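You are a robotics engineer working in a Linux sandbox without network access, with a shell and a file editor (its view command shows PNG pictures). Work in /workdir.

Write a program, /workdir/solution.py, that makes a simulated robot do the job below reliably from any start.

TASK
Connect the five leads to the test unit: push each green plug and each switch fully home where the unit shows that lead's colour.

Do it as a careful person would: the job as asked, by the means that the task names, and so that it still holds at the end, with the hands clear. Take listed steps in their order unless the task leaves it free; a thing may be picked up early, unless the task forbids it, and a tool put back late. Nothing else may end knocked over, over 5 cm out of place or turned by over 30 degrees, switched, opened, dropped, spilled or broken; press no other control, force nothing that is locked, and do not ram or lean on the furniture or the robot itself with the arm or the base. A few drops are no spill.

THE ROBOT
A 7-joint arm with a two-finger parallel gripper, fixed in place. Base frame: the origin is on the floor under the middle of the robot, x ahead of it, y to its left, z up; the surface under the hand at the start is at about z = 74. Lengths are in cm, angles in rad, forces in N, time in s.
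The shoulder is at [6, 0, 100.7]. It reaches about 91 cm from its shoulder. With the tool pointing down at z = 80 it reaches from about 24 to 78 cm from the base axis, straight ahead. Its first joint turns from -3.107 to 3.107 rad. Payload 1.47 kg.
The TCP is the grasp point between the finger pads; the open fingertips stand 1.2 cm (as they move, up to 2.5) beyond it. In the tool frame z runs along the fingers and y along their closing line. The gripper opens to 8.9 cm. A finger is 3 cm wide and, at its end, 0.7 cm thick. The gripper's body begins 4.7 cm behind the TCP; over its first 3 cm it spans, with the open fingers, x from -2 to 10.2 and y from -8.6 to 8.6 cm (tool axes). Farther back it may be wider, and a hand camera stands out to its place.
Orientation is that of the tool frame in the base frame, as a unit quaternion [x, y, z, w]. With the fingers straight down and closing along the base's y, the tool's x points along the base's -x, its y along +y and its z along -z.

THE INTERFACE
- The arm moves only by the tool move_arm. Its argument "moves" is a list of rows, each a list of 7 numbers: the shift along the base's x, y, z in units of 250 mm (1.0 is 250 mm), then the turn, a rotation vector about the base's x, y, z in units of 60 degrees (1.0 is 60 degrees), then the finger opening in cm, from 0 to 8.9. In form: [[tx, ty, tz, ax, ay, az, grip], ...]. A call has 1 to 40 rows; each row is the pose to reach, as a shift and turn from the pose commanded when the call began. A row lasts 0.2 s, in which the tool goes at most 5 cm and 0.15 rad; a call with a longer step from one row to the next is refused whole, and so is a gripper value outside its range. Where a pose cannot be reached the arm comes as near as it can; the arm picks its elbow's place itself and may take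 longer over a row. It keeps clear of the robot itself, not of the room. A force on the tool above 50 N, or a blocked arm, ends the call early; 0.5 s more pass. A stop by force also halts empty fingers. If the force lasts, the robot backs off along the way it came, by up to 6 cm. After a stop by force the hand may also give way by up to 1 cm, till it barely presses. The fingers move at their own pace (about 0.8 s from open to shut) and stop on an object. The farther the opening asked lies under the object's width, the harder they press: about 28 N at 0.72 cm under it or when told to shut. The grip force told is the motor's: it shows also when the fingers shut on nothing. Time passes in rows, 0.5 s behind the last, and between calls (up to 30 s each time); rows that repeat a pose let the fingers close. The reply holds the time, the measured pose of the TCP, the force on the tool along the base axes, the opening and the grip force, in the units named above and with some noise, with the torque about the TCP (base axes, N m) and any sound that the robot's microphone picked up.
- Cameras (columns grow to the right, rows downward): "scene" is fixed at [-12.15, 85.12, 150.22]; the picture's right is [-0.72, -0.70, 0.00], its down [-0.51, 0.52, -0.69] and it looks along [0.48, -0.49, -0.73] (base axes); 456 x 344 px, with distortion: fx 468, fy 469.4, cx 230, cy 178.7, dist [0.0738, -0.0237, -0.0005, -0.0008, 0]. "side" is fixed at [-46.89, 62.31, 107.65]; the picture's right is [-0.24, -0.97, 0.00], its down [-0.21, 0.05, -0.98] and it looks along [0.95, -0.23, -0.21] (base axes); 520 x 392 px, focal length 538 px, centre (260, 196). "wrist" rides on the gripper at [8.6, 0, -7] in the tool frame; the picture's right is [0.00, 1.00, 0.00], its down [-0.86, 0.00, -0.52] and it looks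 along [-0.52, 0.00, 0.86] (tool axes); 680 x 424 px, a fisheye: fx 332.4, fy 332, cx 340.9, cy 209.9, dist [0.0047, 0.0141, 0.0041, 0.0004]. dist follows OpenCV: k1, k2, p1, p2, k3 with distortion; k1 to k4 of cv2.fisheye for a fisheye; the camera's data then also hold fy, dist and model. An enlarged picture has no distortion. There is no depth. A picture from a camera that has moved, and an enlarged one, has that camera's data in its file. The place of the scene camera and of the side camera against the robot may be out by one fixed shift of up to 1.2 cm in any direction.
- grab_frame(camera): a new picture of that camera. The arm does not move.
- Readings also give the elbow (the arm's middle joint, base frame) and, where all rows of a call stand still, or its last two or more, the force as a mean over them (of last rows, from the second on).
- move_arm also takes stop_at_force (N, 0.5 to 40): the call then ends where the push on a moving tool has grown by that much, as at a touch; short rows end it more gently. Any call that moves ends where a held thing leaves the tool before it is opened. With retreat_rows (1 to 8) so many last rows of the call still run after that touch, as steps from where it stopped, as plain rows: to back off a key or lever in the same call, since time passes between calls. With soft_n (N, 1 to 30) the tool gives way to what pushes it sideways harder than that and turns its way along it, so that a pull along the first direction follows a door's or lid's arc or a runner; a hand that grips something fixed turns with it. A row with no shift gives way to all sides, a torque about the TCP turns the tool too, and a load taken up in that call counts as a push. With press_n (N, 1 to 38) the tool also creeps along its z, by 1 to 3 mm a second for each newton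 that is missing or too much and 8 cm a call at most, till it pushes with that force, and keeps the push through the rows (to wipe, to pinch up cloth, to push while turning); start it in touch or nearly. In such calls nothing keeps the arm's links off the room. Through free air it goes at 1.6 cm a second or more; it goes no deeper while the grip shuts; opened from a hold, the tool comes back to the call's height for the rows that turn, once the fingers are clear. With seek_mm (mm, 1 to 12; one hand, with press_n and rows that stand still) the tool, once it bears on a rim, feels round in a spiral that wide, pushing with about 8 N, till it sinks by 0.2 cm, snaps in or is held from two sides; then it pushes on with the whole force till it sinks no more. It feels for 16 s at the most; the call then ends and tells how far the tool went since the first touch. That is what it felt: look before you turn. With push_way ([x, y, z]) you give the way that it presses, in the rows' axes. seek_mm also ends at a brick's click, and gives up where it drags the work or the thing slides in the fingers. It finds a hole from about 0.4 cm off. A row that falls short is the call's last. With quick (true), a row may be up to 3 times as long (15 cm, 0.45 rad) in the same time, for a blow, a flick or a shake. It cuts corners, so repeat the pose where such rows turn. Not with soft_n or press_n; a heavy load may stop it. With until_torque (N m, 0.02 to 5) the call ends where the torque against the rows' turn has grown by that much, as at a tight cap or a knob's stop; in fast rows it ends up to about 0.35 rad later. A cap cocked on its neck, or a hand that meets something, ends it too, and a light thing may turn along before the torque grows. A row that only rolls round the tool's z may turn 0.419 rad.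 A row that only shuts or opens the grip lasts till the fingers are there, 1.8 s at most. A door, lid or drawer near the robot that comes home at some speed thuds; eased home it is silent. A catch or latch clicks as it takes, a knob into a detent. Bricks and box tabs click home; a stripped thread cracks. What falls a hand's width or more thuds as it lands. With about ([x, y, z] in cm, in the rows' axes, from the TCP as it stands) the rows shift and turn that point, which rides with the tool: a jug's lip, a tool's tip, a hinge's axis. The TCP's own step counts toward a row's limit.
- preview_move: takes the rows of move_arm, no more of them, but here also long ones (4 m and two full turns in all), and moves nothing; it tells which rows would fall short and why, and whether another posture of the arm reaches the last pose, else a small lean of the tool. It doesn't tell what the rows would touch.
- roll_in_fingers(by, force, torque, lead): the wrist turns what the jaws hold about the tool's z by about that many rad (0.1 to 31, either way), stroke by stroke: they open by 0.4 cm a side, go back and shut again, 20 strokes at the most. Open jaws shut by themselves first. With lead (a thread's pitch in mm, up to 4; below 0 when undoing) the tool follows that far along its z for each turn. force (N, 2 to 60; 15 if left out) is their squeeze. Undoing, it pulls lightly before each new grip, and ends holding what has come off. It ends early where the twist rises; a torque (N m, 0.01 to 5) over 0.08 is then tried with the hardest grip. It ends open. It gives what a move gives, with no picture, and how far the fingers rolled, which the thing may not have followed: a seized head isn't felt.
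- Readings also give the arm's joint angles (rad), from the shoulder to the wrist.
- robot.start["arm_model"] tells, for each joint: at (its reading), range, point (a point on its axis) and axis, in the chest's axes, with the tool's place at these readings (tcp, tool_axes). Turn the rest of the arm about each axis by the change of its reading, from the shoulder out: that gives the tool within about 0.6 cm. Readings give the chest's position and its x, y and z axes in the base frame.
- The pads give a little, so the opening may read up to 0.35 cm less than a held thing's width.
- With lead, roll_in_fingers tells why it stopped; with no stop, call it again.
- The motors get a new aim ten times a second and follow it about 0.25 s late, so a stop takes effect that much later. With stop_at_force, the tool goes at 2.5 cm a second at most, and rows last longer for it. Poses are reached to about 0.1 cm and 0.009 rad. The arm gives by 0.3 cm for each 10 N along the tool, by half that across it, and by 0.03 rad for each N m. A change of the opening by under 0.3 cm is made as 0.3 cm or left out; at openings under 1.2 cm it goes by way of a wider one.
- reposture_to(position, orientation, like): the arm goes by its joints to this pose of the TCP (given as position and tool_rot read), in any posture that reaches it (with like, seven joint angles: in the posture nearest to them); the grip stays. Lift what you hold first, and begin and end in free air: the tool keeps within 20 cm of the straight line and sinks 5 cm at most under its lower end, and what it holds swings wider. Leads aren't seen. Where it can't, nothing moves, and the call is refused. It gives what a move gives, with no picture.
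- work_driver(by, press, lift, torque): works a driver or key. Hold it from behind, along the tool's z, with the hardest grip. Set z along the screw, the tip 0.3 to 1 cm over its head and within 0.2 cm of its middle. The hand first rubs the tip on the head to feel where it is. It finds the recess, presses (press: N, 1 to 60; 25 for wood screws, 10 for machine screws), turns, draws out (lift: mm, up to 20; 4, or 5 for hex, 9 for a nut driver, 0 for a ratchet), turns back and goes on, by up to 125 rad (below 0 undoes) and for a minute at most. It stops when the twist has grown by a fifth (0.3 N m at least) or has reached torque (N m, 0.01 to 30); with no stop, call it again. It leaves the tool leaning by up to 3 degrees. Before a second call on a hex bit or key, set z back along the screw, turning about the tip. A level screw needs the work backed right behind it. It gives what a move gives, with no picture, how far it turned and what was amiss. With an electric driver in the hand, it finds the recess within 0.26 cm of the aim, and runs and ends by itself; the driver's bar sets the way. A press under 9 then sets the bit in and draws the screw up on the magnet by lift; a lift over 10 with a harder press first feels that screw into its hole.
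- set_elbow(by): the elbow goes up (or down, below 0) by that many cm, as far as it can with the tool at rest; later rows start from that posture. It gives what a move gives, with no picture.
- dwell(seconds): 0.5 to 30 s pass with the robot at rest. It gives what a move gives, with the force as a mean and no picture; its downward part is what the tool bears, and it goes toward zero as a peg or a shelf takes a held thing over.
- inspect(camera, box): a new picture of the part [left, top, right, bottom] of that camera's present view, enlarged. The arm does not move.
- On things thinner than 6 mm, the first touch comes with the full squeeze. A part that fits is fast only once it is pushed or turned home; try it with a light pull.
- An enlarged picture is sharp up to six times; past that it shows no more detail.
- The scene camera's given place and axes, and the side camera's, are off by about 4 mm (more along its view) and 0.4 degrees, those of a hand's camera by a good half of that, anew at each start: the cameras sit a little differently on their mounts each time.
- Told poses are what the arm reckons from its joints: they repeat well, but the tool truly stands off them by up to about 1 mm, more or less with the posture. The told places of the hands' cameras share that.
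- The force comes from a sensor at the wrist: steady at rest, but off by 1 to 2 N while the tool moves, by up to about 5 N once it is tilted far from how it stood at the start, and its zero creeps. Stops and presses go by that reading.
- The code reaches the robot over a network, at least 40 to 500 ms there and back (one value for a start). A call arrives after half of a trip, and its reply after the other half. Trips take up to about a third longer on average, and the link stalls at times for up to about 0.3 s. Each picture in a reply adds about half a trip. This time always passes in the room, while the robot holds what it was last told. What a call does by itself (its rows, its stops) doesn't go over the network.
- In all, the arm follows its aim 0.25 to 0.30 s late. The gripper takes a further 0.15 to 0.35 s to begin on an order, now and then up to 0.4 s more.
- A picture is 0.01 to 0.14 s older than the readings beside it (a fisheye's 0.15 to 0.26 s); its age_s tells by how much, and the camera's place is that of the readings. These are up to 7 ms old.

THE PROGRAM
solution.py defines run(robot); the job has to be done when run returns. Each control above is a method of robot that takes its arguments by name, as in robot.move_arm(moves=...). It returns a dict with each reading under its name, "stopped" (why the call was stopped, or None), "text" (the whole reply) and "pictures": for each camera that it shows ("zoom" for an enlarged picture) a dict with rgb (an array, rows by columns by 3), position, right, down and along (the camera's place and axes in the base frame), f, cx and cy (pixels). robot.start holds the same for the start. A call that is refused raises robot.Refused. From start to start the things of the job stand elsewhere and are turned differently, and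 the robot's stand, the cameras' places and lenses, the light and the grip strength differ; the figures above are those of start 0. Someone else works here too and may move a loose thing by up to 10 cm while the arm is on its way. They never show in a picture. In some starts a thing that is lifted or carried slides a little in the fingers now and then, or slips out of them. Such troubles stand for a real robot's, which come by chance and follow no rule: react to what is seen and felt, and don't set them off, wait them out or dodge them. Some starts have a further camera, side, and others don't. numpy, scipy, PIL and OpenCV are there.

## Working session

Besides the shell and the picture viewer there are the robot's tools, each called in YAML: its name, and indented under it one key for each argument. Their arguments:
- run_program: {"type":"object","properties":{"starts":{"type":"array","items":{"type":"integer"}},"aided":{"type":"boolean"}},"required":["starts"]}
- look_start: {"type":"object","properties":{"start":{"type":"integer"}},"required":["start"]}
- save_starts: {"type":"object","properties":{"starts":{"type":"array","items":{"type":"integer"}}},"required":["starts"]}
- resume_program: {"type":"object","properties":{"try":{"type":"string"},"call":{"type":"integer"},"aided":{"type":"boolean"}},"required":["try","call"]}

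Start 0 reads:
time_s: 0.0
position: [21.64, 36.93, 102.08]
tool_rot: [0.005, 1.0, -0.001, -0.003]
wrist_force: [0.0, 0.0, 0.0]
torque: [0.0, 0.0, 0.0]
gripper_width: 8.87
grip_force: 0.1
joint angles: [1.187, -0.257, -0.017, 2.152, 0.0, 1.25, -1.962]
elbow: [5.2, -2.19, 130.38]
chest position: [-0.01, 0.01, 100.7]
chest axes: [[1.0, 0.0, 0.0], [0.0, 1.0, 0.0], [0.0, 0.0, 1.0]]
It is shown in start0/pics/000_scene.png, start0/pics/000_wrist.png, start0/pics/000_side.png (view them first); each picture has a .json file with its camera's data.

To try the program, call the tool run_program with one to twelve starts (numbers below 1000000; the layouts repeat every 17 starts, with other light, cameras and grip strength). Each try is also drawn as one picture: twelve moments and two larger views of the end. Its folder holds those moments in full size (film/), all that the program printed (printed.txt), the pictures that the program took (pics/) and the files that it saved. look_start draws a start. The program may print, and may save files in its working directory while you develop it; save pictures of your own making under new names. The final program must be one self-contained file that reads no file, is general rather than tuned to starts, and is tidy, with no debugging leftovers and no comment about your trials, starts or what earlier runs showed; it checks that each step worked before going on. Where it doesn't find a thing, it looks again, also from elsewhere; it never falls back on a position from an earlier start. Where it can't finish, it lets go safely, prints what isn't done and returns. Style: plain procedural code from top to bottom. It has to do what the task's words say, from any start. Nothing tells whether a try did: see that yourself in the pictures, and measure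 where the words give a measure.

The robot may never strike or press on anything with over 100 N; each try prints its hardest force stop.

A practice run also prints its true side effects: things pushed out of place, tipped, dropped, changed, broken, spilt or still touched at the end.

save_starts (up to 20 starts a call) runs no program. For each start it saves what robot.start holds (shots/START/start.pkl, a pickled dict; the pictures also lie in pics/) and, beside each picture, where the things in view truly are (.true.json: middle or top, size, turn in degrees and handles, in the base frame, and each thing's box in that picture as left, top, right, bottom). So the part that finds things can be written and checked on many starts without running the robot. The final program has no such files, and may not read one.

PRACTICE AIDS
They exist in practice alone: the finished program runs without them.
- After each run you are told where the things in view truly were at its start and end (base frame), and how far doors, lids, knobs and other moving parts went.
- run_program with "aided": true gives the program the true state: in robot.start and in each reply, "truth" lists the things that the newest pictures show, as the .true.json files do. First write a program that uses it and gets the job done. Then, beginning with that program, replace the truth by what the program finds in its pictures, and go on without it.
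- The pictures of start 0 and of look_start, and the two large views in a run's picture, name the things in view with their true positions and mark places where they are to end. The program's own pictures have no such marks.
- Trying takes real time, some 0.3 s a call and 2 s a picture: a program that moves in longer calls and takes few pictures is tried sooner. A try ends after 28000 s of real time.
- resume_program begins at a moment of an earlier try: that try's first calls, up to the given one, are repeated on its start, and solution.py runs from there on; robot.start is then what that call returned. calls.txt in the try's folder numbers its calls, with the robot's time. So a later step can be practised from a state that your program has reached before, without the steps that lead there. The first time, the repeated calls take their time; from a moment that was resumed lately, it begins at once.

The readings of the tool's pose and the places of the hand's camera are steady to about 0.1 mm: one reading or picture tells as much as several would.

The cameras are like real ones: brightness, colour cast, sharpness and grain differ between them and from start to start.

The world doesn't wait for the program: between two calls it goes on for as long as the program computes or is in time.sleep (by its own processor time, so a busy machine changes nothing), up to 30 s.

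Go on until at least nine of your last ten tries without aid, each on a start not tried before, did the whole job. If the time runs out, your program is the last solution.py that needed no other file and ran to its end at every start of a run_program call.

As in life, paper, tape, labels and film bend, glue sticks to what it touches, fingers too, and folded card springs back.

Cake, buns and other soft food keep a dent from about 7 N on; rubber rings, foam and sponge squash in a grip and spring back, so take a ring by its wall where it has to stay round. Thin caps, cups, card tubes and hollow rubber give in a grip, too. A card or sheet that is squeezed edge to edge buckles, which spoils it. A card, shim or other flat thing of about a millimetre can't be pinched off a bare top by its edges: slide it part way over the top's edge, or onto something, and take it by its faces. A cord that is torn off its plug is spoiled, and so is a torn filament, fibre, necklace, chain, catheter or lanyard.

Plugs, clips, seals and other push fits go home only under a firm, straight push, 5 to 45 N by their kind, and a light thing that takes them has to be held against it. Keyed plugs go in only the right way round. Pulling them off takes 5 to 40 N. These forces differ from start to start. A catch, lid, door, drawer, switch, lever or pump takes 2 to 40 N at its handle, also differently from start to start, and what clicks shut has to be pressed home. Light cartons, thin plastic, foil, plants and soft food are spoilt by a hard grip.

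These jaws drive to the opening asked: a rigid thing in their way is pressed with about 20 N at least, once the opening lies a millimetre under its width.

```bash
cd /workdir && ls -laR . | head -50 && cat start0/pics/*.json; nproc; free -g; python3 -c "import cv2, numpy, scipy; print(cv2.__version__, numpy.__version__, scipy.__version__)"; pip list 2>/dev/null
```

```text
.:
total 16
drwxr-xr-x  4 agent agent 4096 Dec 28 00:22 .
drwxr-xr-x 22 root  root  4096 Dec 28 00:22 ..
drwxr-xr-x  2 agent agent 4096 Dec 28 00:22 pics
drwxr-xr-x  3 agent agent 4096 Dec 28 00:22 start0

./pics:
total 8
drwxr-xr-x 2 agent agent 4096 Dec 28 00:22 .
drwxr-xr-x 4 agent agent 4096 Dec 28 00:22 ..

./start0:
total 12
drwxr-xr-x 3 agent agent 4096 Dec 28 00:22 .
drwxr-xr-x 4 agent agent 4096 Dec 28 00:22 ..
drwxr-xr-x 2 agent agent 4096 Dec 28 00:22 pics

./start0/pics:
total 940
drwxr-xr-x 2 agent agent   4096 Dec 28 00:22 .
drwxr-xr-x 3 agent agent   4096 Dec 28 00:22 ..
-rw-r--r-- 1 agent agent    276 Jan  1  1970 000_scene.json
-rw-r--r-- 1 agent agent 223410 Jan  1  1970 000_scene.png
-rw-r--r-- 1 agent agent    197 Jan  1  1970 000_side.json
-rw-r--r-- 1 agent agent 285338 Jan  1  1970 000_side.png
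-rw-r--r-- 1 agent agent    270 Jan  1  1970 000_wrist.json
-rw-r--r-- 1 agent agent 428286 Jan  1  1970 000_wrist.png
{"position": [-12.15, 85.12, 150.22], "right": [-0.7182, -0.6959, 0.0], "down": [-0.5054, 0.5216, -0.6874], "along": [0.4783, -0.4936, -0.7263], "f": 468.0, "cx": 230.0, "cy": 178.7, "fy": 469.4, "dist": [0.0738, -0.0237, -0.0005, -0.0008, 0], "model": "radial", "age_s": 0.1}{"position": [-46.89, 62.31, 107.65], "right": [-0.2364, -0.9717, 0.0], "down": [-0.2066, 0.0503, -0.9771], "along": [0.9494, -0.2309, -0.2126], "f": 538.5, "cx": 260.0, "cy": 196.0, "age_s": 0.07}{"position": [13.03, 36.93, 109.12], "right": [0.0094, 1.0, -0.0012], "down": [0.8585, -0.0075, 0.5128], "along": [0.5128, -0.0058, -0.8586], "f": 332.4, "cx": 340.9, "cy": 209.9, "fy": 332.0, "dist": [0.0047, 0.0141, 0.0041, 0.0004], "model": "fisheye", "age_s": 0.249}2
               total        used        free      shared  buff/cache   available
Mem:               3           0           3           0           0           3
Swap:              0           0           0
4.12.0 2.3.5 1.16.1
```

View /workdir/start0/pics/000_scene.png

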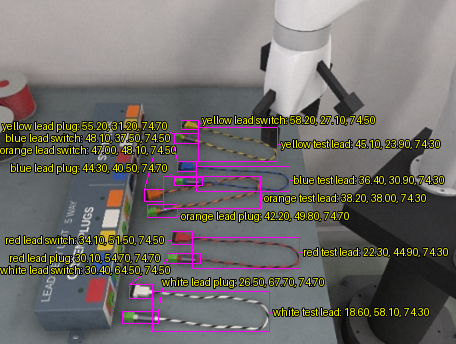

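View /workdir/start0/pics/000_wrist.png

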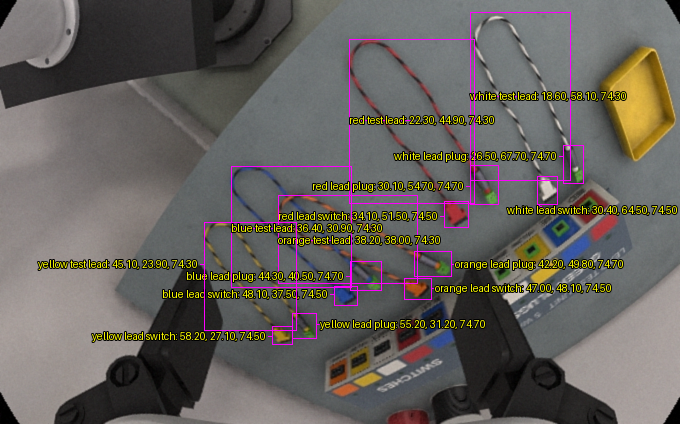

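View /workdir/start0/pics/000_side.png

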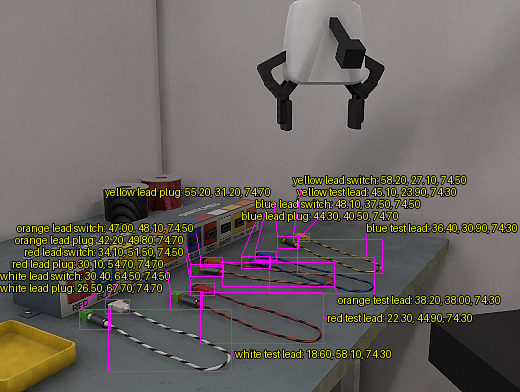

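save_starts:
  starts: [0,1,2,3,4,5,6,7,8,9,10,11,12,13,14,15,16]

```text
shots/0: start.pkl, pics/000_scene.true.json, pics/000_wrist.true.json, pics/000_side.true.json
shots/1: start.pkl, pics/000_scene.true.json, pics/000_wrist.true.json, pics/000_side.true.json
shots/2: start.pkl, pics/000_scene.true.json, pics/000_wrist.true.json, pics/000_side.true.json
shots/3: start.pkl, pics/000_scene.true.json, pics/000_wrist.true.json, pics/000_side.true.json
shots/4: start.pkl, pics/000_scene.true.json, pics/000_wrist.true.json, pics/000_side.true.json
shots/5: start.pkl, pics/000_scene.true.json, pics/000_wrist.true.json, pics/000_side.true.json
shots/6: start.pkl, pics/000_scene.true.json, pics/000_wrist.true.json, pics/000_side.true.json
shots/7: start.pkl, pics/000_scene.true.json, pics/000_wrist.true.json, pics/000_side.true.json
shots/8: start.pkl, pics/000_scene.true.json, pics/000_wrist.true.json, pics/000_side.true.json
shots/9: start.pkl, pics/000_scene.true.json, pics/000_wrist.true.json, pics/000_side.true.json
shots/10: start.pkl, pics/000_scene.true.json, pics/000_wrist.true.json, pics/000_side.true.json
shots/11: start.pkl, pics/000_scene.true.json, pics/000_wrist.true.json, pics/000_side.true.json
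shots/12: start.pkl, pics/000_scene.true.json, pics/000_wrist.true.json, pics/000_side.true.json
shots/13: start.pkl, pics/000_scene.true.json, pics/000_wrist.true.json, pics/000_side.true.json
shots/14: start.pkl, pics/000_scene.true.json, pics/000_wrist.true.json, pics/000_side.true.json
shots/15: start.pkl, pics/000_scene.true.json, pics/000_wrist.true.json, pics/000_side.true.json
shots/16: start.pkl, pics/000_scene.true.json, pics/000_wrist.true.json, pics/000_side.true.json
```

```bash
cd /workdir && ls shots/0 shots/0/pics; cat shots/0/pics/000_wrist.true.json; echo; cat shots/0/pics/000_scene.true.json; python3 -c "
import pickle
d=pickle.load(open('shots/0/start.pkl','rb'))
for k,v in d.items():
    if k=='pictures':
        for c,p in v.items(): print(c,{a:(b if a!='rgb' else b.shape) for a,b in p.items()})
    else: print(k,v)
"
```

```text
shots/0:
pics
start.pkl

shots/0/pics:
000_scene.json
000_scene.png
000_scene.true.json
000_side.json
000_side.png
000_side.true.json
000_wrist.json
000_wrist.png
000_wrist.true.json
{"time_s": 0.0, "things": [{"name": "white test lead", "centre": [18.6, 58.1, 74.3], "corners": [[13.1, 51.3, 74.2], [29.0, 63.4, 74.5], [24.2, 66.0, 74.7], [10.3, 53.8, 74.2]], "top_z": 74.7, "box": [470, 12, 570, 180]}, {"name": "white lead plug", "centre": [26.5, 67.7, 74.7], "size": [1.4, 1.4, 6.1], "yaw": -51.0, "tilt": 90, "foot_top_z": [74.0, 75.4], "box": [563, 145, 583, 183]}, {"name": "white lead switch", "centre": [30.4, 64.5, 74.5], "size": [2.4, 1.0, 4.0], "yaw": -51.0, "tilt": 90, "foot_top_z": [74.0, 75.0], "box": [537, 176, 557, 204]}, {"name": "red test lead", "centre": [22.3, 44.9, 74.3], "corners": [[16.1, 38.2, 74.2], [32.7, 50.4, 74.5], [27.9, 52.9, 74.7], [14.1, 40.7, 74.2]], "top_z": 74.7, "box": [349, 39, 474, 203]}, {"name":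 "red lead plug", "centre": [30.1, 54.7, 74.7], "size": [1.4, 1.4, 6.1], "yaw": -51.0, "tilt": 90, "foot_top_z": [74.0, 75.4], "box": [470, 165, 498, 204]}, {"name": "red lead switch", "centre": [34.1, 51.5, 74.5], "size": [2.4, 1.0, 4.0], "yaw": -51.0, "tilt": 90, "foot_top_z": [74.0, 75.0], "box": [444, 201, 468, 227]}, {"name": "orange test lead", "centre": [38.2, 38.0, 74.3], "corners": [[31.9, 31.2, 74.5], [35.4, 29.7, 74.4], [46.1, 46.6, 74.5], [40.7, 47.4, 74.7]], "top_z": 74.7, "box": [278, 195, 417, 283]}, {"name": "orange lead plug", "centre": [42.2, 49.8, 74.7], "size": [1.4, 1.4, 6.1], "yaw": -31.0, "tilt": 90, "foot_top_z": [74.0, 75.4], "box": [414, 251, 451, 276]}, {"name": "orange lead switch", "centre": [47.0, 48.1, 74.5], "size": [2.4, 1.0, 4.0], "yaw": -31.0, "tilt": 90, "foot_top_z": [74.0, 75.0], "box": [404, 278, 431, 299]}, {"name": "blue test lead", "centre": [36.4, 30.9, 74.3], "corners": [[30.0, 24.0, 74.2], [46.7, 36.3, 74.5], [42.1, 38.6, 74.7], [28.2, 26.7, 74.2]], "top_z": 74.7, "box": [231, 166, 351, 287]}, {"name": "blue lead plug", "centre": [44.3, 40.5, 74.7], "size": [1.4, 1.4, 6.1], "yaw": -48.0, "tilt": 90, "foot_top_z": [74.0, 75.4], "box": [350, 261, 381, 290]}, {"name": "blue lead switch", "centre": [48.1, 37.5, 74.5], "size": [2.4, 1.0, 4.0], "yaw": -51.0, "tilt": 90, "foot_top_z": [74.0, 75.0], "box": [334, 286, 357, 305]}, {"name": "yellow test lead", "centre": [45.1, 23.9, 74.3], "corners": [[38.0, 18.7, 74.2], [56.6, 26.3, 74.5], [52.6, 30.0, 74.7], [36.1, 21.9, 74.2]], "top_z": 74.7, "box": [204, 222, 296, 330]}, {"name": "yellow lead plug", "centre": [55.2, 31.2, 74.7], "size": [1.4, 1.4, 6.1], "yaw": -66.0, "tilt": 90, "foot_top_z": [74.0, 75.4], "box": [292, 313, 316, 338]}, {"name": "yellow lead switch", "centre": [58.2,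 27.1, 74.5], "size": [2.4, 1.0, 4.0], "yaw": -66.0, "tilt": 90, "foot_top_z": [74.0, 75.0], "box": [272, 326, 292, 344]}]}
{"time_s": 0.0, "things": [{"name": "white test lead", "centre": [18.6, 58.1, 74.3], "corners": [[13.1, 51.3, 74.2], [29.0, 63.4, 74.5], [24.2, 66.0, 74.7], [10.3, 53.8, 74.2]], "top_z": 74.7, "box": [152, 291, 269, 331]}, {"name": "white lead plug", "centre": [26.5, 67.7, 74.7], "size": [1.4, 1.4, 6.1], "yaw": -51.0, "tilt": 90, "foot_top_z": [74.0, 75.4], "box": [122, 311, 158, 323]}, {"name": "white lead switch", "centre": [30.4, 64.5, 74.5], "size": [2.4, 1.0, 4.0], "yaw": -51.0, "tilt": 90, "foot_top_z": [74.0, 75.0], "box": [129, 284, 152, 298]}, {"name": "red test lead", "centre": [22.3, 44.9, 74.3], "corners": [[16.1, 38.2, 74.2], [32.7, 50.4, 74.5], [27.9, 52.9, 74.7], [14.1, 40.7, 74.2]], "top_z": 74.7, "box": [192, 237, 299, 268]}, {"name": "red lead plug", "centre": [30.1, 54.7, 74.7], "size": [1.4, 1.4, 6.1], "yaw": -51.0, "tilt": 90, "foot_top_z": [74.0, 75.4], "box": [167, 253, 200, 263]}, {"name": "red lead switch", "centre": [34.1, 51.5, 74.5], "size": [2.4, 1.0, 4.0], "yaw": -51.0, "tilt": 90, "foot_top_z": [74.0, 75.0], "box": [171, 231, 192, 244]}, {"name": "orange test lead", "centre": [38.2, 38.0, 74.3], "corners": [[31.9, 31.2, 74.5], [35.4, 29.7, 74.4], [46.1, 46.6, 74.5], [40.7, 47.4, 74.7]], "top_z": 74.7, "box": [163, 176, 260, 208]}, {"name": "orange lead plug", "centre": [42.2, 49.8, 74.7], "size": [1.4, 1.4, 6.1], "yaw": -31.0, "tilt": 90, "foot_top_z": [74.0, 75.4], "box": [147, 204, 177, 217]}, {"name": "orange lead switch", "centre": [47.0, 48.1, 74.5], "size": [2.4, 1.0, 4.0], "yaw": -31.0, "tilt": 90, "foot_top_z": [74.0, 75.0], "box": [144, 189, 163, 201]}, {"name": "blue test lead", "centre": [36.4, 30.9, 74.3],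 "corners": [[30.0, 24.0, 74.2], [46.7, 36.3, 74.5], [42.1, 38.6, 74.7], [28.2, 26.7, 74.2]], "top_z": 74.7, "box": [196, 166, 289, 191]}, {"name": "blue lead plug", "centre": [44.3, 40.5, 74.7], "size": [1.4, 1.4, 6.1], "yaw": -48.0, "tilt": 90, "foot_top_z": [74.0, 75.4], "box": [174, 177, 202, 185]}, {"name": "blue lead switch", "centre": [48.1, 37.5, 74.5], "size": [2.4, 1.0, 4.0], "yaw": -51.0, "tilt": 90, "foot_top_z": [74.0, 75.0], "box": [177, 161, 196, 171]}, {"name": "yellow test lead", "centre": [45.1, 23.9, 74.3], "corners": [[38.0, 18.7, 74.2], [56.6, 26.3, 74.5], [52.6, 30.0, 74.7], [36.1, 21.9, 74.2]], "top_z": 74.7, "box": [198, 127, 277, 161]}, {"name": "yellow lead plug", "centre": [55.2, 31.2, 74.7], "size": [1.4, 1.4, 6.1], "yaw": -66.0, "tilt": 90, "foot_top_z": [74.0, 75.4], "box": [174, 133, 198, 143]}, {"name": "yellow lead switch", "centre": [58.2, 27.1, 74.5], "size": [2.4, 1.0, 4.0], "yaw": -66.0, "tilt": 90, "foot_top_z": [74.0, 75.0], "box": [181, 120, 198, 129]}]}stopped None
text time_s: 0.0
position: [21.64, 36.93, 102.08]
tool_rot: [0.005, 1.0, -0.001, -0.003]
wrist_force: [0.0, 0.0, 0.0]
torque: [0.0, 0.0, 0.0]
gripper_width: 8.87
grip_force: 0.1
joint angles: [1.187, -0.257, -0.017, 2.152, 0.0, 1.25, -1.962]
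elbow: [5.2, -2.19, 130.38]
chest position: [-0.01, 0.01, 100.7]
chest axes: [[1.0, 0.0, 0.0], [0.0, 1.0, 0.0], [0.0, 0.0, 1.0]]
time_s 0.0
position [21.64, 36.93, 102.08]
tool_rot [0.005, 1.0, -0.001, -0.003]
wrist_force [0.0, 0.0, 0.0]
torque [0.0, 0.0, 0.0]
gripper_width 8.87
grip_force 0.1
joint angles [1.187, -0.257, -0.017, 2.152, 0.0, 1.25, -1.962]
elbow [5.2, -2.19, 130.38]
chest position [-0.01, 0.01, 100.7]
chest axes [[1.0, 0.0, 0.0], [0.0, 1.0, 0.0], [0.0, 0.0, 1.0]]
scene {'position': array([-12.15,  85.12, 150.22]), 'right': array([-0.7182, -0.6959,  0.    ]), 'down': array([-0.5054,  0.5216, -0.6874]), 'along': array([ 0.4783, -0.4936, -0.7263]), 'f': 468.0, 'cx': 230.0, 'cy': 178.7, 'fy': 469.4, 'dist': array([ 0.0738, -0.0237, -0.0005, -0.0008,  0.    ]), 'model': 'radial', 'age_s': 0.1, 'rgb': (344, 456, 3)}
wrist {'position': array([ 13.03,  36.93, 109.12]), 'right': array([ 0.0094,  1.    , -0.0012]), 'down': array([ 0.8585, -0.0075,  0.5128]), 'along': array([ 0.5128, -0.0058, -0.8586]), 'f': 332.4, 'cx': 340.9, 'cy': 209.9, 'fy': 332.0, 'dist': array([0.0047, 0.0141, 0.0041, 0.0004]), 'model': 'fisheye', 'age_s': 0.249, 'rgb': (424, 680, 3)}
side {'position': array([-46.89,  62.31, 107.65]), 'right': array([-0.2364, -0.9717,  0.    ]), 'down': array([-0.2066,  0.0503, -0.9771]), 'along': array([ 0.9494, -0.2309, -0.2126]), 'f': 538.5, 'cx': 260.0, 'cy': 196.0, 'age_s': 0.07, 'rgb': (392, 520, 3)}
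arm_model {'at': [1.18752, -0.25656, -0.01763, 2.15199, -0.00017, 1.24913, -1.96262], 'range': [[-3.05433, 3.05433], [-2.02458, 2.05949], [-3.05433, 3.05433], [-0.05236, 3.15905], [-3.05433, 3.05433], [-1.65806, 3.10669], [-3.05433, 3.05433]], 'point': [[6.0, 0.0, 0.0], [6.0, 0.0, 0.0], [3.22, -6.89, 28.34], [5.2, -2.22, 29.67], [18.81, 29.96, 26.09], [18.81, 29.96, 26.09], [21.72, 36.94, 16.37]], 'axis': [[0.0, 0.0, 1.0], [-0.9274, 0.374, 0.0], [-0.0949, -0.2353, 0.9673], [-0.9209, 0.3898, 0.0045], [0.3681, 0.8733, -0.319], [-0.9209, 0.3897, 0.0043], [-0.0052, -0.0012, -1.0]], 'slides': [False, False, False, False, False, False, False], 'tcp': [21.64, 36.93, 1.39], 'tool_axes': [[-1.0, 0.0085, 0.0052], [0.0085, 1.0, -0.0013], [-0.0052, -0.0012, -1.0]]}
```

```bash
cd /workdir && mkdir -p tmp && python3 -c "
import cv2, numpy as np
for cam in ['wrist','scene','side']:
    ims=[cv2.imread(f'shots/{i}/pics/000_{cam}.png') for i in range(17)]
    print([im.shape for im in ims])
    ims=[cv2.resize(im,(680,424) if cam=='wrist' else (560,424)) for im in ims]
    ims.append(ims[0]*0)
    for k in range(2):
        s=ims[k*9:k*9+9]
        cv2.imwrite(f'tmp/m_{cam}{k}.png',np.vstack([np.hstack(s[r*3:r*3+3]) for r in range(3)]))
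"
python3 -c "
import pickle,json
for i in range(17):
    d=pickle.load(open(f'/workdir/shots/{i}/start.pkl','rb'))
    print(i,d['position'],d['tool_rot'],d['chest position'],d['joint angles'])
    T={}
    for c in ['wrist','scene','side']:
        for t in json.load(open(f'/workdir/shots/{i}/pics/000_{c}.true.json'))['things']: T[t['name']]=t
    print('   ',[(n.replace(' lead',''),t['centre'],t.get('yaw')) for n,t in T.items() if 'test lead' not in n])
"

```

```text
[(424, 680, 3), (424, 680, 3), (424, 680, 3), (424, 680, 3), (424, 680, 3), (424, 680, 3), (424, 680, 3), (424, 680, 3), (424, 680, 3), (424, 680, 3), (424, 680, 3), (424, 680, 3), (424, 680, 3), (424, 680, 3), (424, 680, 3), (424, 680, 3), (424, 680, 3)]
[(344, 456, 3), (344, 456, 3), (344, 456, 3), (344, 456, 3), (344, 456, 3), (344, 456, 3), (344, 456, 3), (344, 456, 3), (344, 456, 3), (344, 456, 3), (344, 456, 3), (344, 456, 3), (344, 456, 3), (344, 456, 3), (344, 456, 3), (344, 456, 3), (344, 456, 3)]
[(392, 520, 3), (392, 520, 3), (392, 520, 3), (392, 520, 3), (392, 520, 3), (392, 520, 3), (392, 520, 3), (392, 520, 3), (392, 520, 3), (392, 520, 3), (392, 520, 3), (392, 520, 3), (392, 520, 3), (392, 520, 3), (392, 520, 3), (392, 520, 3), (392, 520, 3)]
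0 [21.64, 36.93, 102.08] [0.005, 1.0, -0.001, -0.003] [-0.01, 0.01, 100.7] [1.187, -0.257, -0.017, 2.152, 0.0, 1.25, -1.962]
    [('white plug', [26.5, 67.7, 74.7], -51.0), ('white switch', [30.4, 64.5, 74.5], -51.0), ('red plug', [30.1, 54.7, 74.7], -51.0), ('red switch', [34.1, 51.5, 74.5], -51.0), ('orange plug', [42.2, 49.8, 74.7], -31.0), ('orange switch', [47.0, 48.1, 74.5], -31.0), ('blue plug', [44.3, 40.5, 74.7], -48.0), ('blue switch', [48.1, 37.5, 74.5], -51.0), ('yellow plug', [55.2, 31.2, 74.7], -66.0), ('yellow switch', [58.2, 27.1, 74.5], -66.0)]
1 [44.08, -14.02, 103.48] [0.001, 1.0, 0.001, 0.0] [0.01, 0.01, 100.7] [-0.785, -0.267, 0.382, 2.101, 0.105, 1.292, 2.698]
    [('white plug', [46.5, 15.3, 74.7], -66.0), ('white switch', [49.5, 11.2, 74.5], -66.0), ('red plug', [47.1, 4.7, 74.7], -60.0), ('red switch', [51.1, 1.3, 74.5], -60.0), ('orange plug', [49.9, -4.0, 74.7], -98.0), ('orange switch', [50.1, -9.3, 74.5], -95.0), ('blue plug', [53.2, -13.2, 74.7], -88.0), ('blue switch', [54.4, -18.1, 74.5], -88.0), ('yellow plug', [55.0, -22.2, 74.7], -89.0), ('yellow switch', [56.2, -27.1, 74.5], -89.0)]
2 [44.46, 29.54, 104.71] [0.0, 1.0, 0.0, 0.0] [-0.0, 0.0, 100.68] [0.613, 0.019, 0.042, 1.789, -0.002, 1.333, -2.485]
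    [('white plug', [21.4, 56.7, 74.7], -62.0), ('white switch', [24.7, 52.8, 74.5], -62.0), ('red plug', [33.0, 58.8, 74.7], -24.0), ('red switch', [38.1, 57.8, 74.5], -24.0), ('orange plug', [37.5, 47.4, 74.7], -33.0), ('orange switch', [42.3, 45.6, 74.5], -33.0), ('blue plug', [44.9, 38.8, 74.7], -30.0), ('blue switch', [49.8, 37.3, 74.5], -30.0), ('yellow plug', [53.7, 30.6, 74.7], -35.0), ('yellow switch', [58.4, 28.7, 74.5], -35.0)]
3 [43.75, 10.4, 103.3] [0.0, 1.0, 0.0, 0.0] [0.01, 0.01, 100.71] [1.562, -0.668, -0.99, 2.119, -0.55, 1.452, -2.381]
    [('white plug', [48.7, 27.1, 74.7], -66.0), ('white switch', [51.8, 22.9, 74.5], -66.0), ('red plug', [50.7, 16.9, 74.7], -78.0), ('red switch', [52.7, 12.2, 74.5], -78.0), ('orange plug', [54.5, 5.0, 74.7], -89.0), ('orange switch', [55.7, 0.0, 74.5], -89.0), ('blue plug', [49.3, -3.8, 74.7], -88.0), ('blue switch', [50.5, -8.7, 74.5], -88.0), ('yellow plug', [55.0, -20.4, 74.7], -71.0), ('yellow switch', [57.6, -24.8, 74.5], -71.0), ('yellow tray', [56.5, 42.5, 75.2], -90.0)]
4 [45.36, 21.87, 101.8] [0.0, 1.0, 0.0, 0.0] [-0.0, -0.01, 100.71] [0.564, -0.093, -0.054, 1.997, -0.005, 1.237, -2.628]
    [('white plug', [30.1, 49.3, 74.7], -7.0), ('white switch', [35.2, 49.7, 74.5], -7.0), ('red plug', [37.9, 39.7, 74.7], -63.0), ('red switch', [41.1, 35.7, 74.5], -63.0), ('orange plug', [48.7, 37.2, 74.7], -40.0), ('orange switch', [53.2, 34.8, 74.5], -40.0), ('blue plug', [51.6, 26.2, 74.7], -45.0), ('blue switch', [55.9, 23.4, 74.5], -45.0), ('yellow plug', [59.2, 17.9, 74.7], -53.0), ('yellow switch', [63.1, 14.5, 74.5], -53.0)]
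5 [38.49, 25.92, 108.58] [0.0, 1.0, 0.0, 0.0] [0.01, 0.0, 100.69] [0.703, -0.213, -0.024, 1.925, -0.005, 1.429, -2.463]
    [('white plug', [29.0, 58.7, 74.7], -64.0), ('white switch', [32.2, 54.7, 74.5], -64.0), ('red plug', [38.1, 53.5, 74.7], -42.0), ('red switch', [42.5, 51.0, 74.5], -42.0), ('orange plug', [46.7, 47.6, 74.7], -49.0), ('orange switch', [50.8, 44.5, 74.5], -49.0), ('blue plug', [52.9, 39.3, 74.7], -40.0), ('blue switch', [57.5, 36.9, 74.5], -40.0), ('yellow plug', [53.7, 26.0, 74.7], -33.0), ('yellow switch', [58.5, 24.2, 74.5], -33.0)]
6 [44.95, -10.91, 105.83] [0.0, 1.0, 0.0, 0.0] [-0.0, 0.02, 100.71] [-0.747, -0.279, 0.41, 2.042, 0.113, 1.358, 2.766]
    [('white plug', [44.1, 24.2, 74.7], -97.0), ('white switch', [44.5, 19.1, 74.5], -97.0), ('red plug', [49.5, 12.4, 74.7], -110.0), ('red switch', [48.8, 7.3, 74.5], -110.0), ('orange plug', [45.9, 2.5, 74.7], -99.0), ('orange switch', [46.2, -2.6, 74.5], -99.0), ('blue plug', [45.3, -8.4, 74.7], -73.0), ('blue switch', [47.8, -12.9, 74.5], -73.0), ('yellow plug', [46.9, -21.6, 74.7], -89.0), ('yellow switch', [48.0, -26.6, 74.5], -89.0)]
7 [31.12, -28.28, 100.76] [0.0, 1.0, -0.001, 0.0] [0.0, -0.01, 100.71] [-0.848, -0.333, 0.003, 2.26, 0.002, 1.213, 2.297]
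    [('white plug', [47.3, 20.7, 74.7], -96.0), ('white switch', [47.8, 15.6, 74.5], -96.0), ('red plug', [52.7, 11.4, 74.7], -84.0), ('red switch', [54.3, 6.6, 74.5], -84.0), ('orange plug', [54.3, 2.6, 74.7], -92.0), ('orange switch', [55.1, -2.5, 74.5], -92.0), ('blue plug', [47.7, -7.8, 74.7], -73.0), ('blue switch', [49.9, -12.3, 74.5], -73.0), ('yellow plug', [42.3, -11.8, 74.7], -90.0), ('yellow switch', [44.3, -17.5, 74.5], -81.0)]
8 [37.22, 12.22, 111.37] [0.0, 1.0, 0.001, 0.001] [-0.01, 0.0, 100.69] [1.21, -0.6, -0.572, 2.054, -0.311, 1.606, -2.433]
    [('white plug', [46.3, 26.6, 74.7], -102.0), ('white switch', [46.3, 21.5, 74.5], -102.0), ('red plug', [44.4, 16.7, 74.7], -84.0), ('red switch', [46.0, 11.8, 74.5], -84.0), ('orange plug', [49.2, 8.0, 74.7], -90.0), ('orange switch', [50.3, 3.0, 74.5], -90.0), ('blue plug', [45.7, -1.6, 74.7], -91.0), ('blue switch', [47.0, -7.3, 74.9], -91.0), ('yellow plug', [48.0, -12.3, 74.7], -112.0), ('yellow switch', [47.0, -17.4, 74.5], -115.0)]
9 [33.18, 16.12, 107.87] [-0.001, 1.0, 0.0, 0.0] [-0.0, -0.02, 100.69] [0.932, -0.581, -0.286, 2.224, -0.157, 1.482, -2.438]
    [('white plug', [21.4, 66.3, 74.7], -76.0), ('white switch', [23.6, 61.6, 74.5], -76.0), ('red plug', [28.9, 52.2, 74.7], -24.0), ('red switch', [33.9, 51.2, 74.5], -24.0), ('orange plug', [35.3, 43.1, 74.7], -20.0), ('orange switch', [40.4, 42.4, 74.5], -21.0), ('blue plug', [42.0, 37.9, 74.7], -43.0), ('blue switch', [46.2, 35.1, 74.5], -43.0), ('yellow plug', [46.3, 29.7, 74.7], -41.0), ('yellow switch', [50.8, 27.2, 74.5], -41.0)]
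10 [27.38, 33.2, 102.05] [0.0, 1.0, 0.0, 0.0] [-0.01, 0.0, 100.69] [0.967, -0.279, 0.028, 2.175, 0.009, 1.246, -2.15]
    [('white plug', [27.9, 48.3, 74.7], -46.0), ('white switch', [32.2, 45.4, 74.5], -45.0), ('red plug', [38.2, 53.7, 74.7], -44.0), ('red switch', [41.8, 50.9, 74.5], -44.0), ('orange plug', [40.9, 42.3, 74.7], -40.0), ('orange switch', [45.4, 39.9, 74.5], -41.0), ('blue plug', [46.1, 48.4, 74.7], -56.0), ('blue switch', [49.5, 44.6, 74.5], -60.0), ('yellow plug', [63.5, 29.2, 74.7], -29.0), ('yellow switch', [68.4, 27.7, 74.5], -29.0)]
11 [43.56, -19.66, 106.18] [-0.001, 1.0, 0.0, 0.0] [0.01, 0.01, 100.7] [-0.661, -0.19, 0.161, 1.97, 0.031, 1.36, 2.632]
    [('white plug', [54.5, 26.6, 74.7], -117.0), ('white switch', [53.1, 21.7, 74.5], -117.0), ('red plug', [54.2, 10.6, 74.7], -95.0), ('red switch', [54.8, 5.5, 74.5], -95.0), ('orange plug', [47.9, 0.8, 74.7], -67.0), ('orange switch', [51.5, -2.4, 74.5], -73.0), ('blue plug', [52.8, -9.7, 74.7], -90.0), ('blue switch', [52.7, -14.8, 74.5], -95.0), ('yellow plug', [54.0, -19.1, 74.7], -87.0), ('yellow switch', [55.4, -24.0, 74.5], -87.0)]
12 [44.8, 6.97, 106.35] [0.001, 1.0, 0.0, 0.0] [-0.01, 0.01, 100.71] [1.51, -0.667, -0.976, 2.026, -0.538, 1.536, -2.471]
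    [('white plug', [29.2, 45.6, 74.7], -12.0), ('white switch', [34.3, 45.9, 74.5], -11.0), ('red plug', [36.6, 39.9, 74.7], -38.0), ('red switch', [41.0, 37.4, 74.5], -40.0), ('orange plug', [49.1, 35.4, 74.7], -47.0), ('orange switch', [53.3, 32.5, 74.5], -47.0), ('blue plug', [55.8, 28.7, 74.7], -33.0), ('blue switch', [60.6, 26.9, 74.5], -33.0), ('yellow plug', [63.1, 21.3, 74.7], -37.0), ('yellow switch', [67.7, 19.1, 74.5], -37.0)]
13 [36.83, 28.03, 110.72] [-0.001, 1.0, 0.001, 0.0] [0.02, -0.01, 100.69] [0.698, -0.201, 0.035, 1.854, 0.007, 1.489, -2.412]
    [('white plug', [40.1, 15.8, 74.7], -63.0), ('white switch', [43.3, 11.9, 74.5], -64.0), ('red plug', [43.1, 5.7, 74.7], -90.0), ('red switch', [39.7, 0.4, 74.5], -86.0), ('orange plug', [48.8, -3.8, 74.7], -86.0), ('orange switch', [50.2, -8.7, 74.5], -86.0), ('blue plug', [46.4, -13.4, 74.7], -93.0), ('blue switch', [47.3, -18.4, 74.5], -93.0), ('yellow plug', [43.6, -22.3, 74.7], -90.0), ('yellow switch', [44.7, -27.3, 74.5], -90.0), ('yellow tray', [51.5, 32.5, 75.2], -90.0)]
14 [18.79, 35.23, 106.4] [0.0, 1.0, -0.001, 0.0] [0.01, -0.01, 100.68] [1.194, -0.353, 0.023, 2.115, 0.007, 1.381, -1.927]
    [('white plug', [14.2, 58.5, 74.7], -30.0), ('white switch', [19.1, 56.9, 74.5], -30.0), ('red plug', [25.1, 61.5, 74.7], -45.0), ('red switch', [29.3, 58.7, 74.5], -45.0), ('orange plug', [29.8, 47.4, 74.7], -35.0), ('orange switch', [34.5, 45.4, 74.5], -35.0), ('blue plug', [38.3, 40.5, 74.7], -37.0), ('blue switch', [42.9, 38.3, 74.5], -37.0), ('yellow plug', [45.0, 34.1, 74.7], -51.0), ('yellow switch', [48.9, 30.8, 74.5], -53.0)]
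15 [42.5, 32.37, 105.97] [0.0, 1.0, 0.0, 0.0] [-0.01, -0.01, 100.71] [0.689, 0.028, 0.037, 1.742, 0.0, 1.372, -2.416]
    [('white plug', [21.9, 60.4, 74.7], -9.0), ('white switch', [27.0, 60.7, 74.5], -9.0), ('red plug', [33.9, 55.5, 74.7], -32.0), ('red switch', [38.3, 53.5, 74.5], -30.0), ('orange plug', [38.0, 47.1, 74.7], -45.0), ('orange switch', [42.1, 44.3, 74.5], -48.0), ('blue plug', [45.8, 42.2, 74.7], -41.0), ('blue switch', [49.5, 38.6, 74.5], -41.0), ('yellow plug', [56.1, 32.6, 74.7], -69.0), ('yellow switch', [58.9, 28.4, 74.5], -70.0)]
16 [41.89, 2.31, 107.33] [0.0, 1.0, 0.0, -0.001] [0.01, -0.01, 100.71] [1.375, -0.805, -0.871, 2.087, -0.583, 1.632, -2.496]
    [('white plug', [34.0, 55.8, 74.7], -15.0), ('white switch', [39.1, 55.5, 74.5], -15.0), ('red plug', [43.1, 50.8, 74.7], -55.0), ('red switch', [46.8, 47.3, 74.5], -55.0), ('orange plug', [43.3, 39.7, 74.7], -50.0), ('orange switch', [47.3, 36.6, 74.5], -50.0), ('blue plug', [51.9, 31.8, 74.7], -49.0), ('blue switch', [56.2, 29.0, 74.5], -48.0), ('yellow plug', [63.5, 28.0, 74.7], -74.0), ('yellow switch', [65.9, 23.5, 74.5], -74.0)]
```

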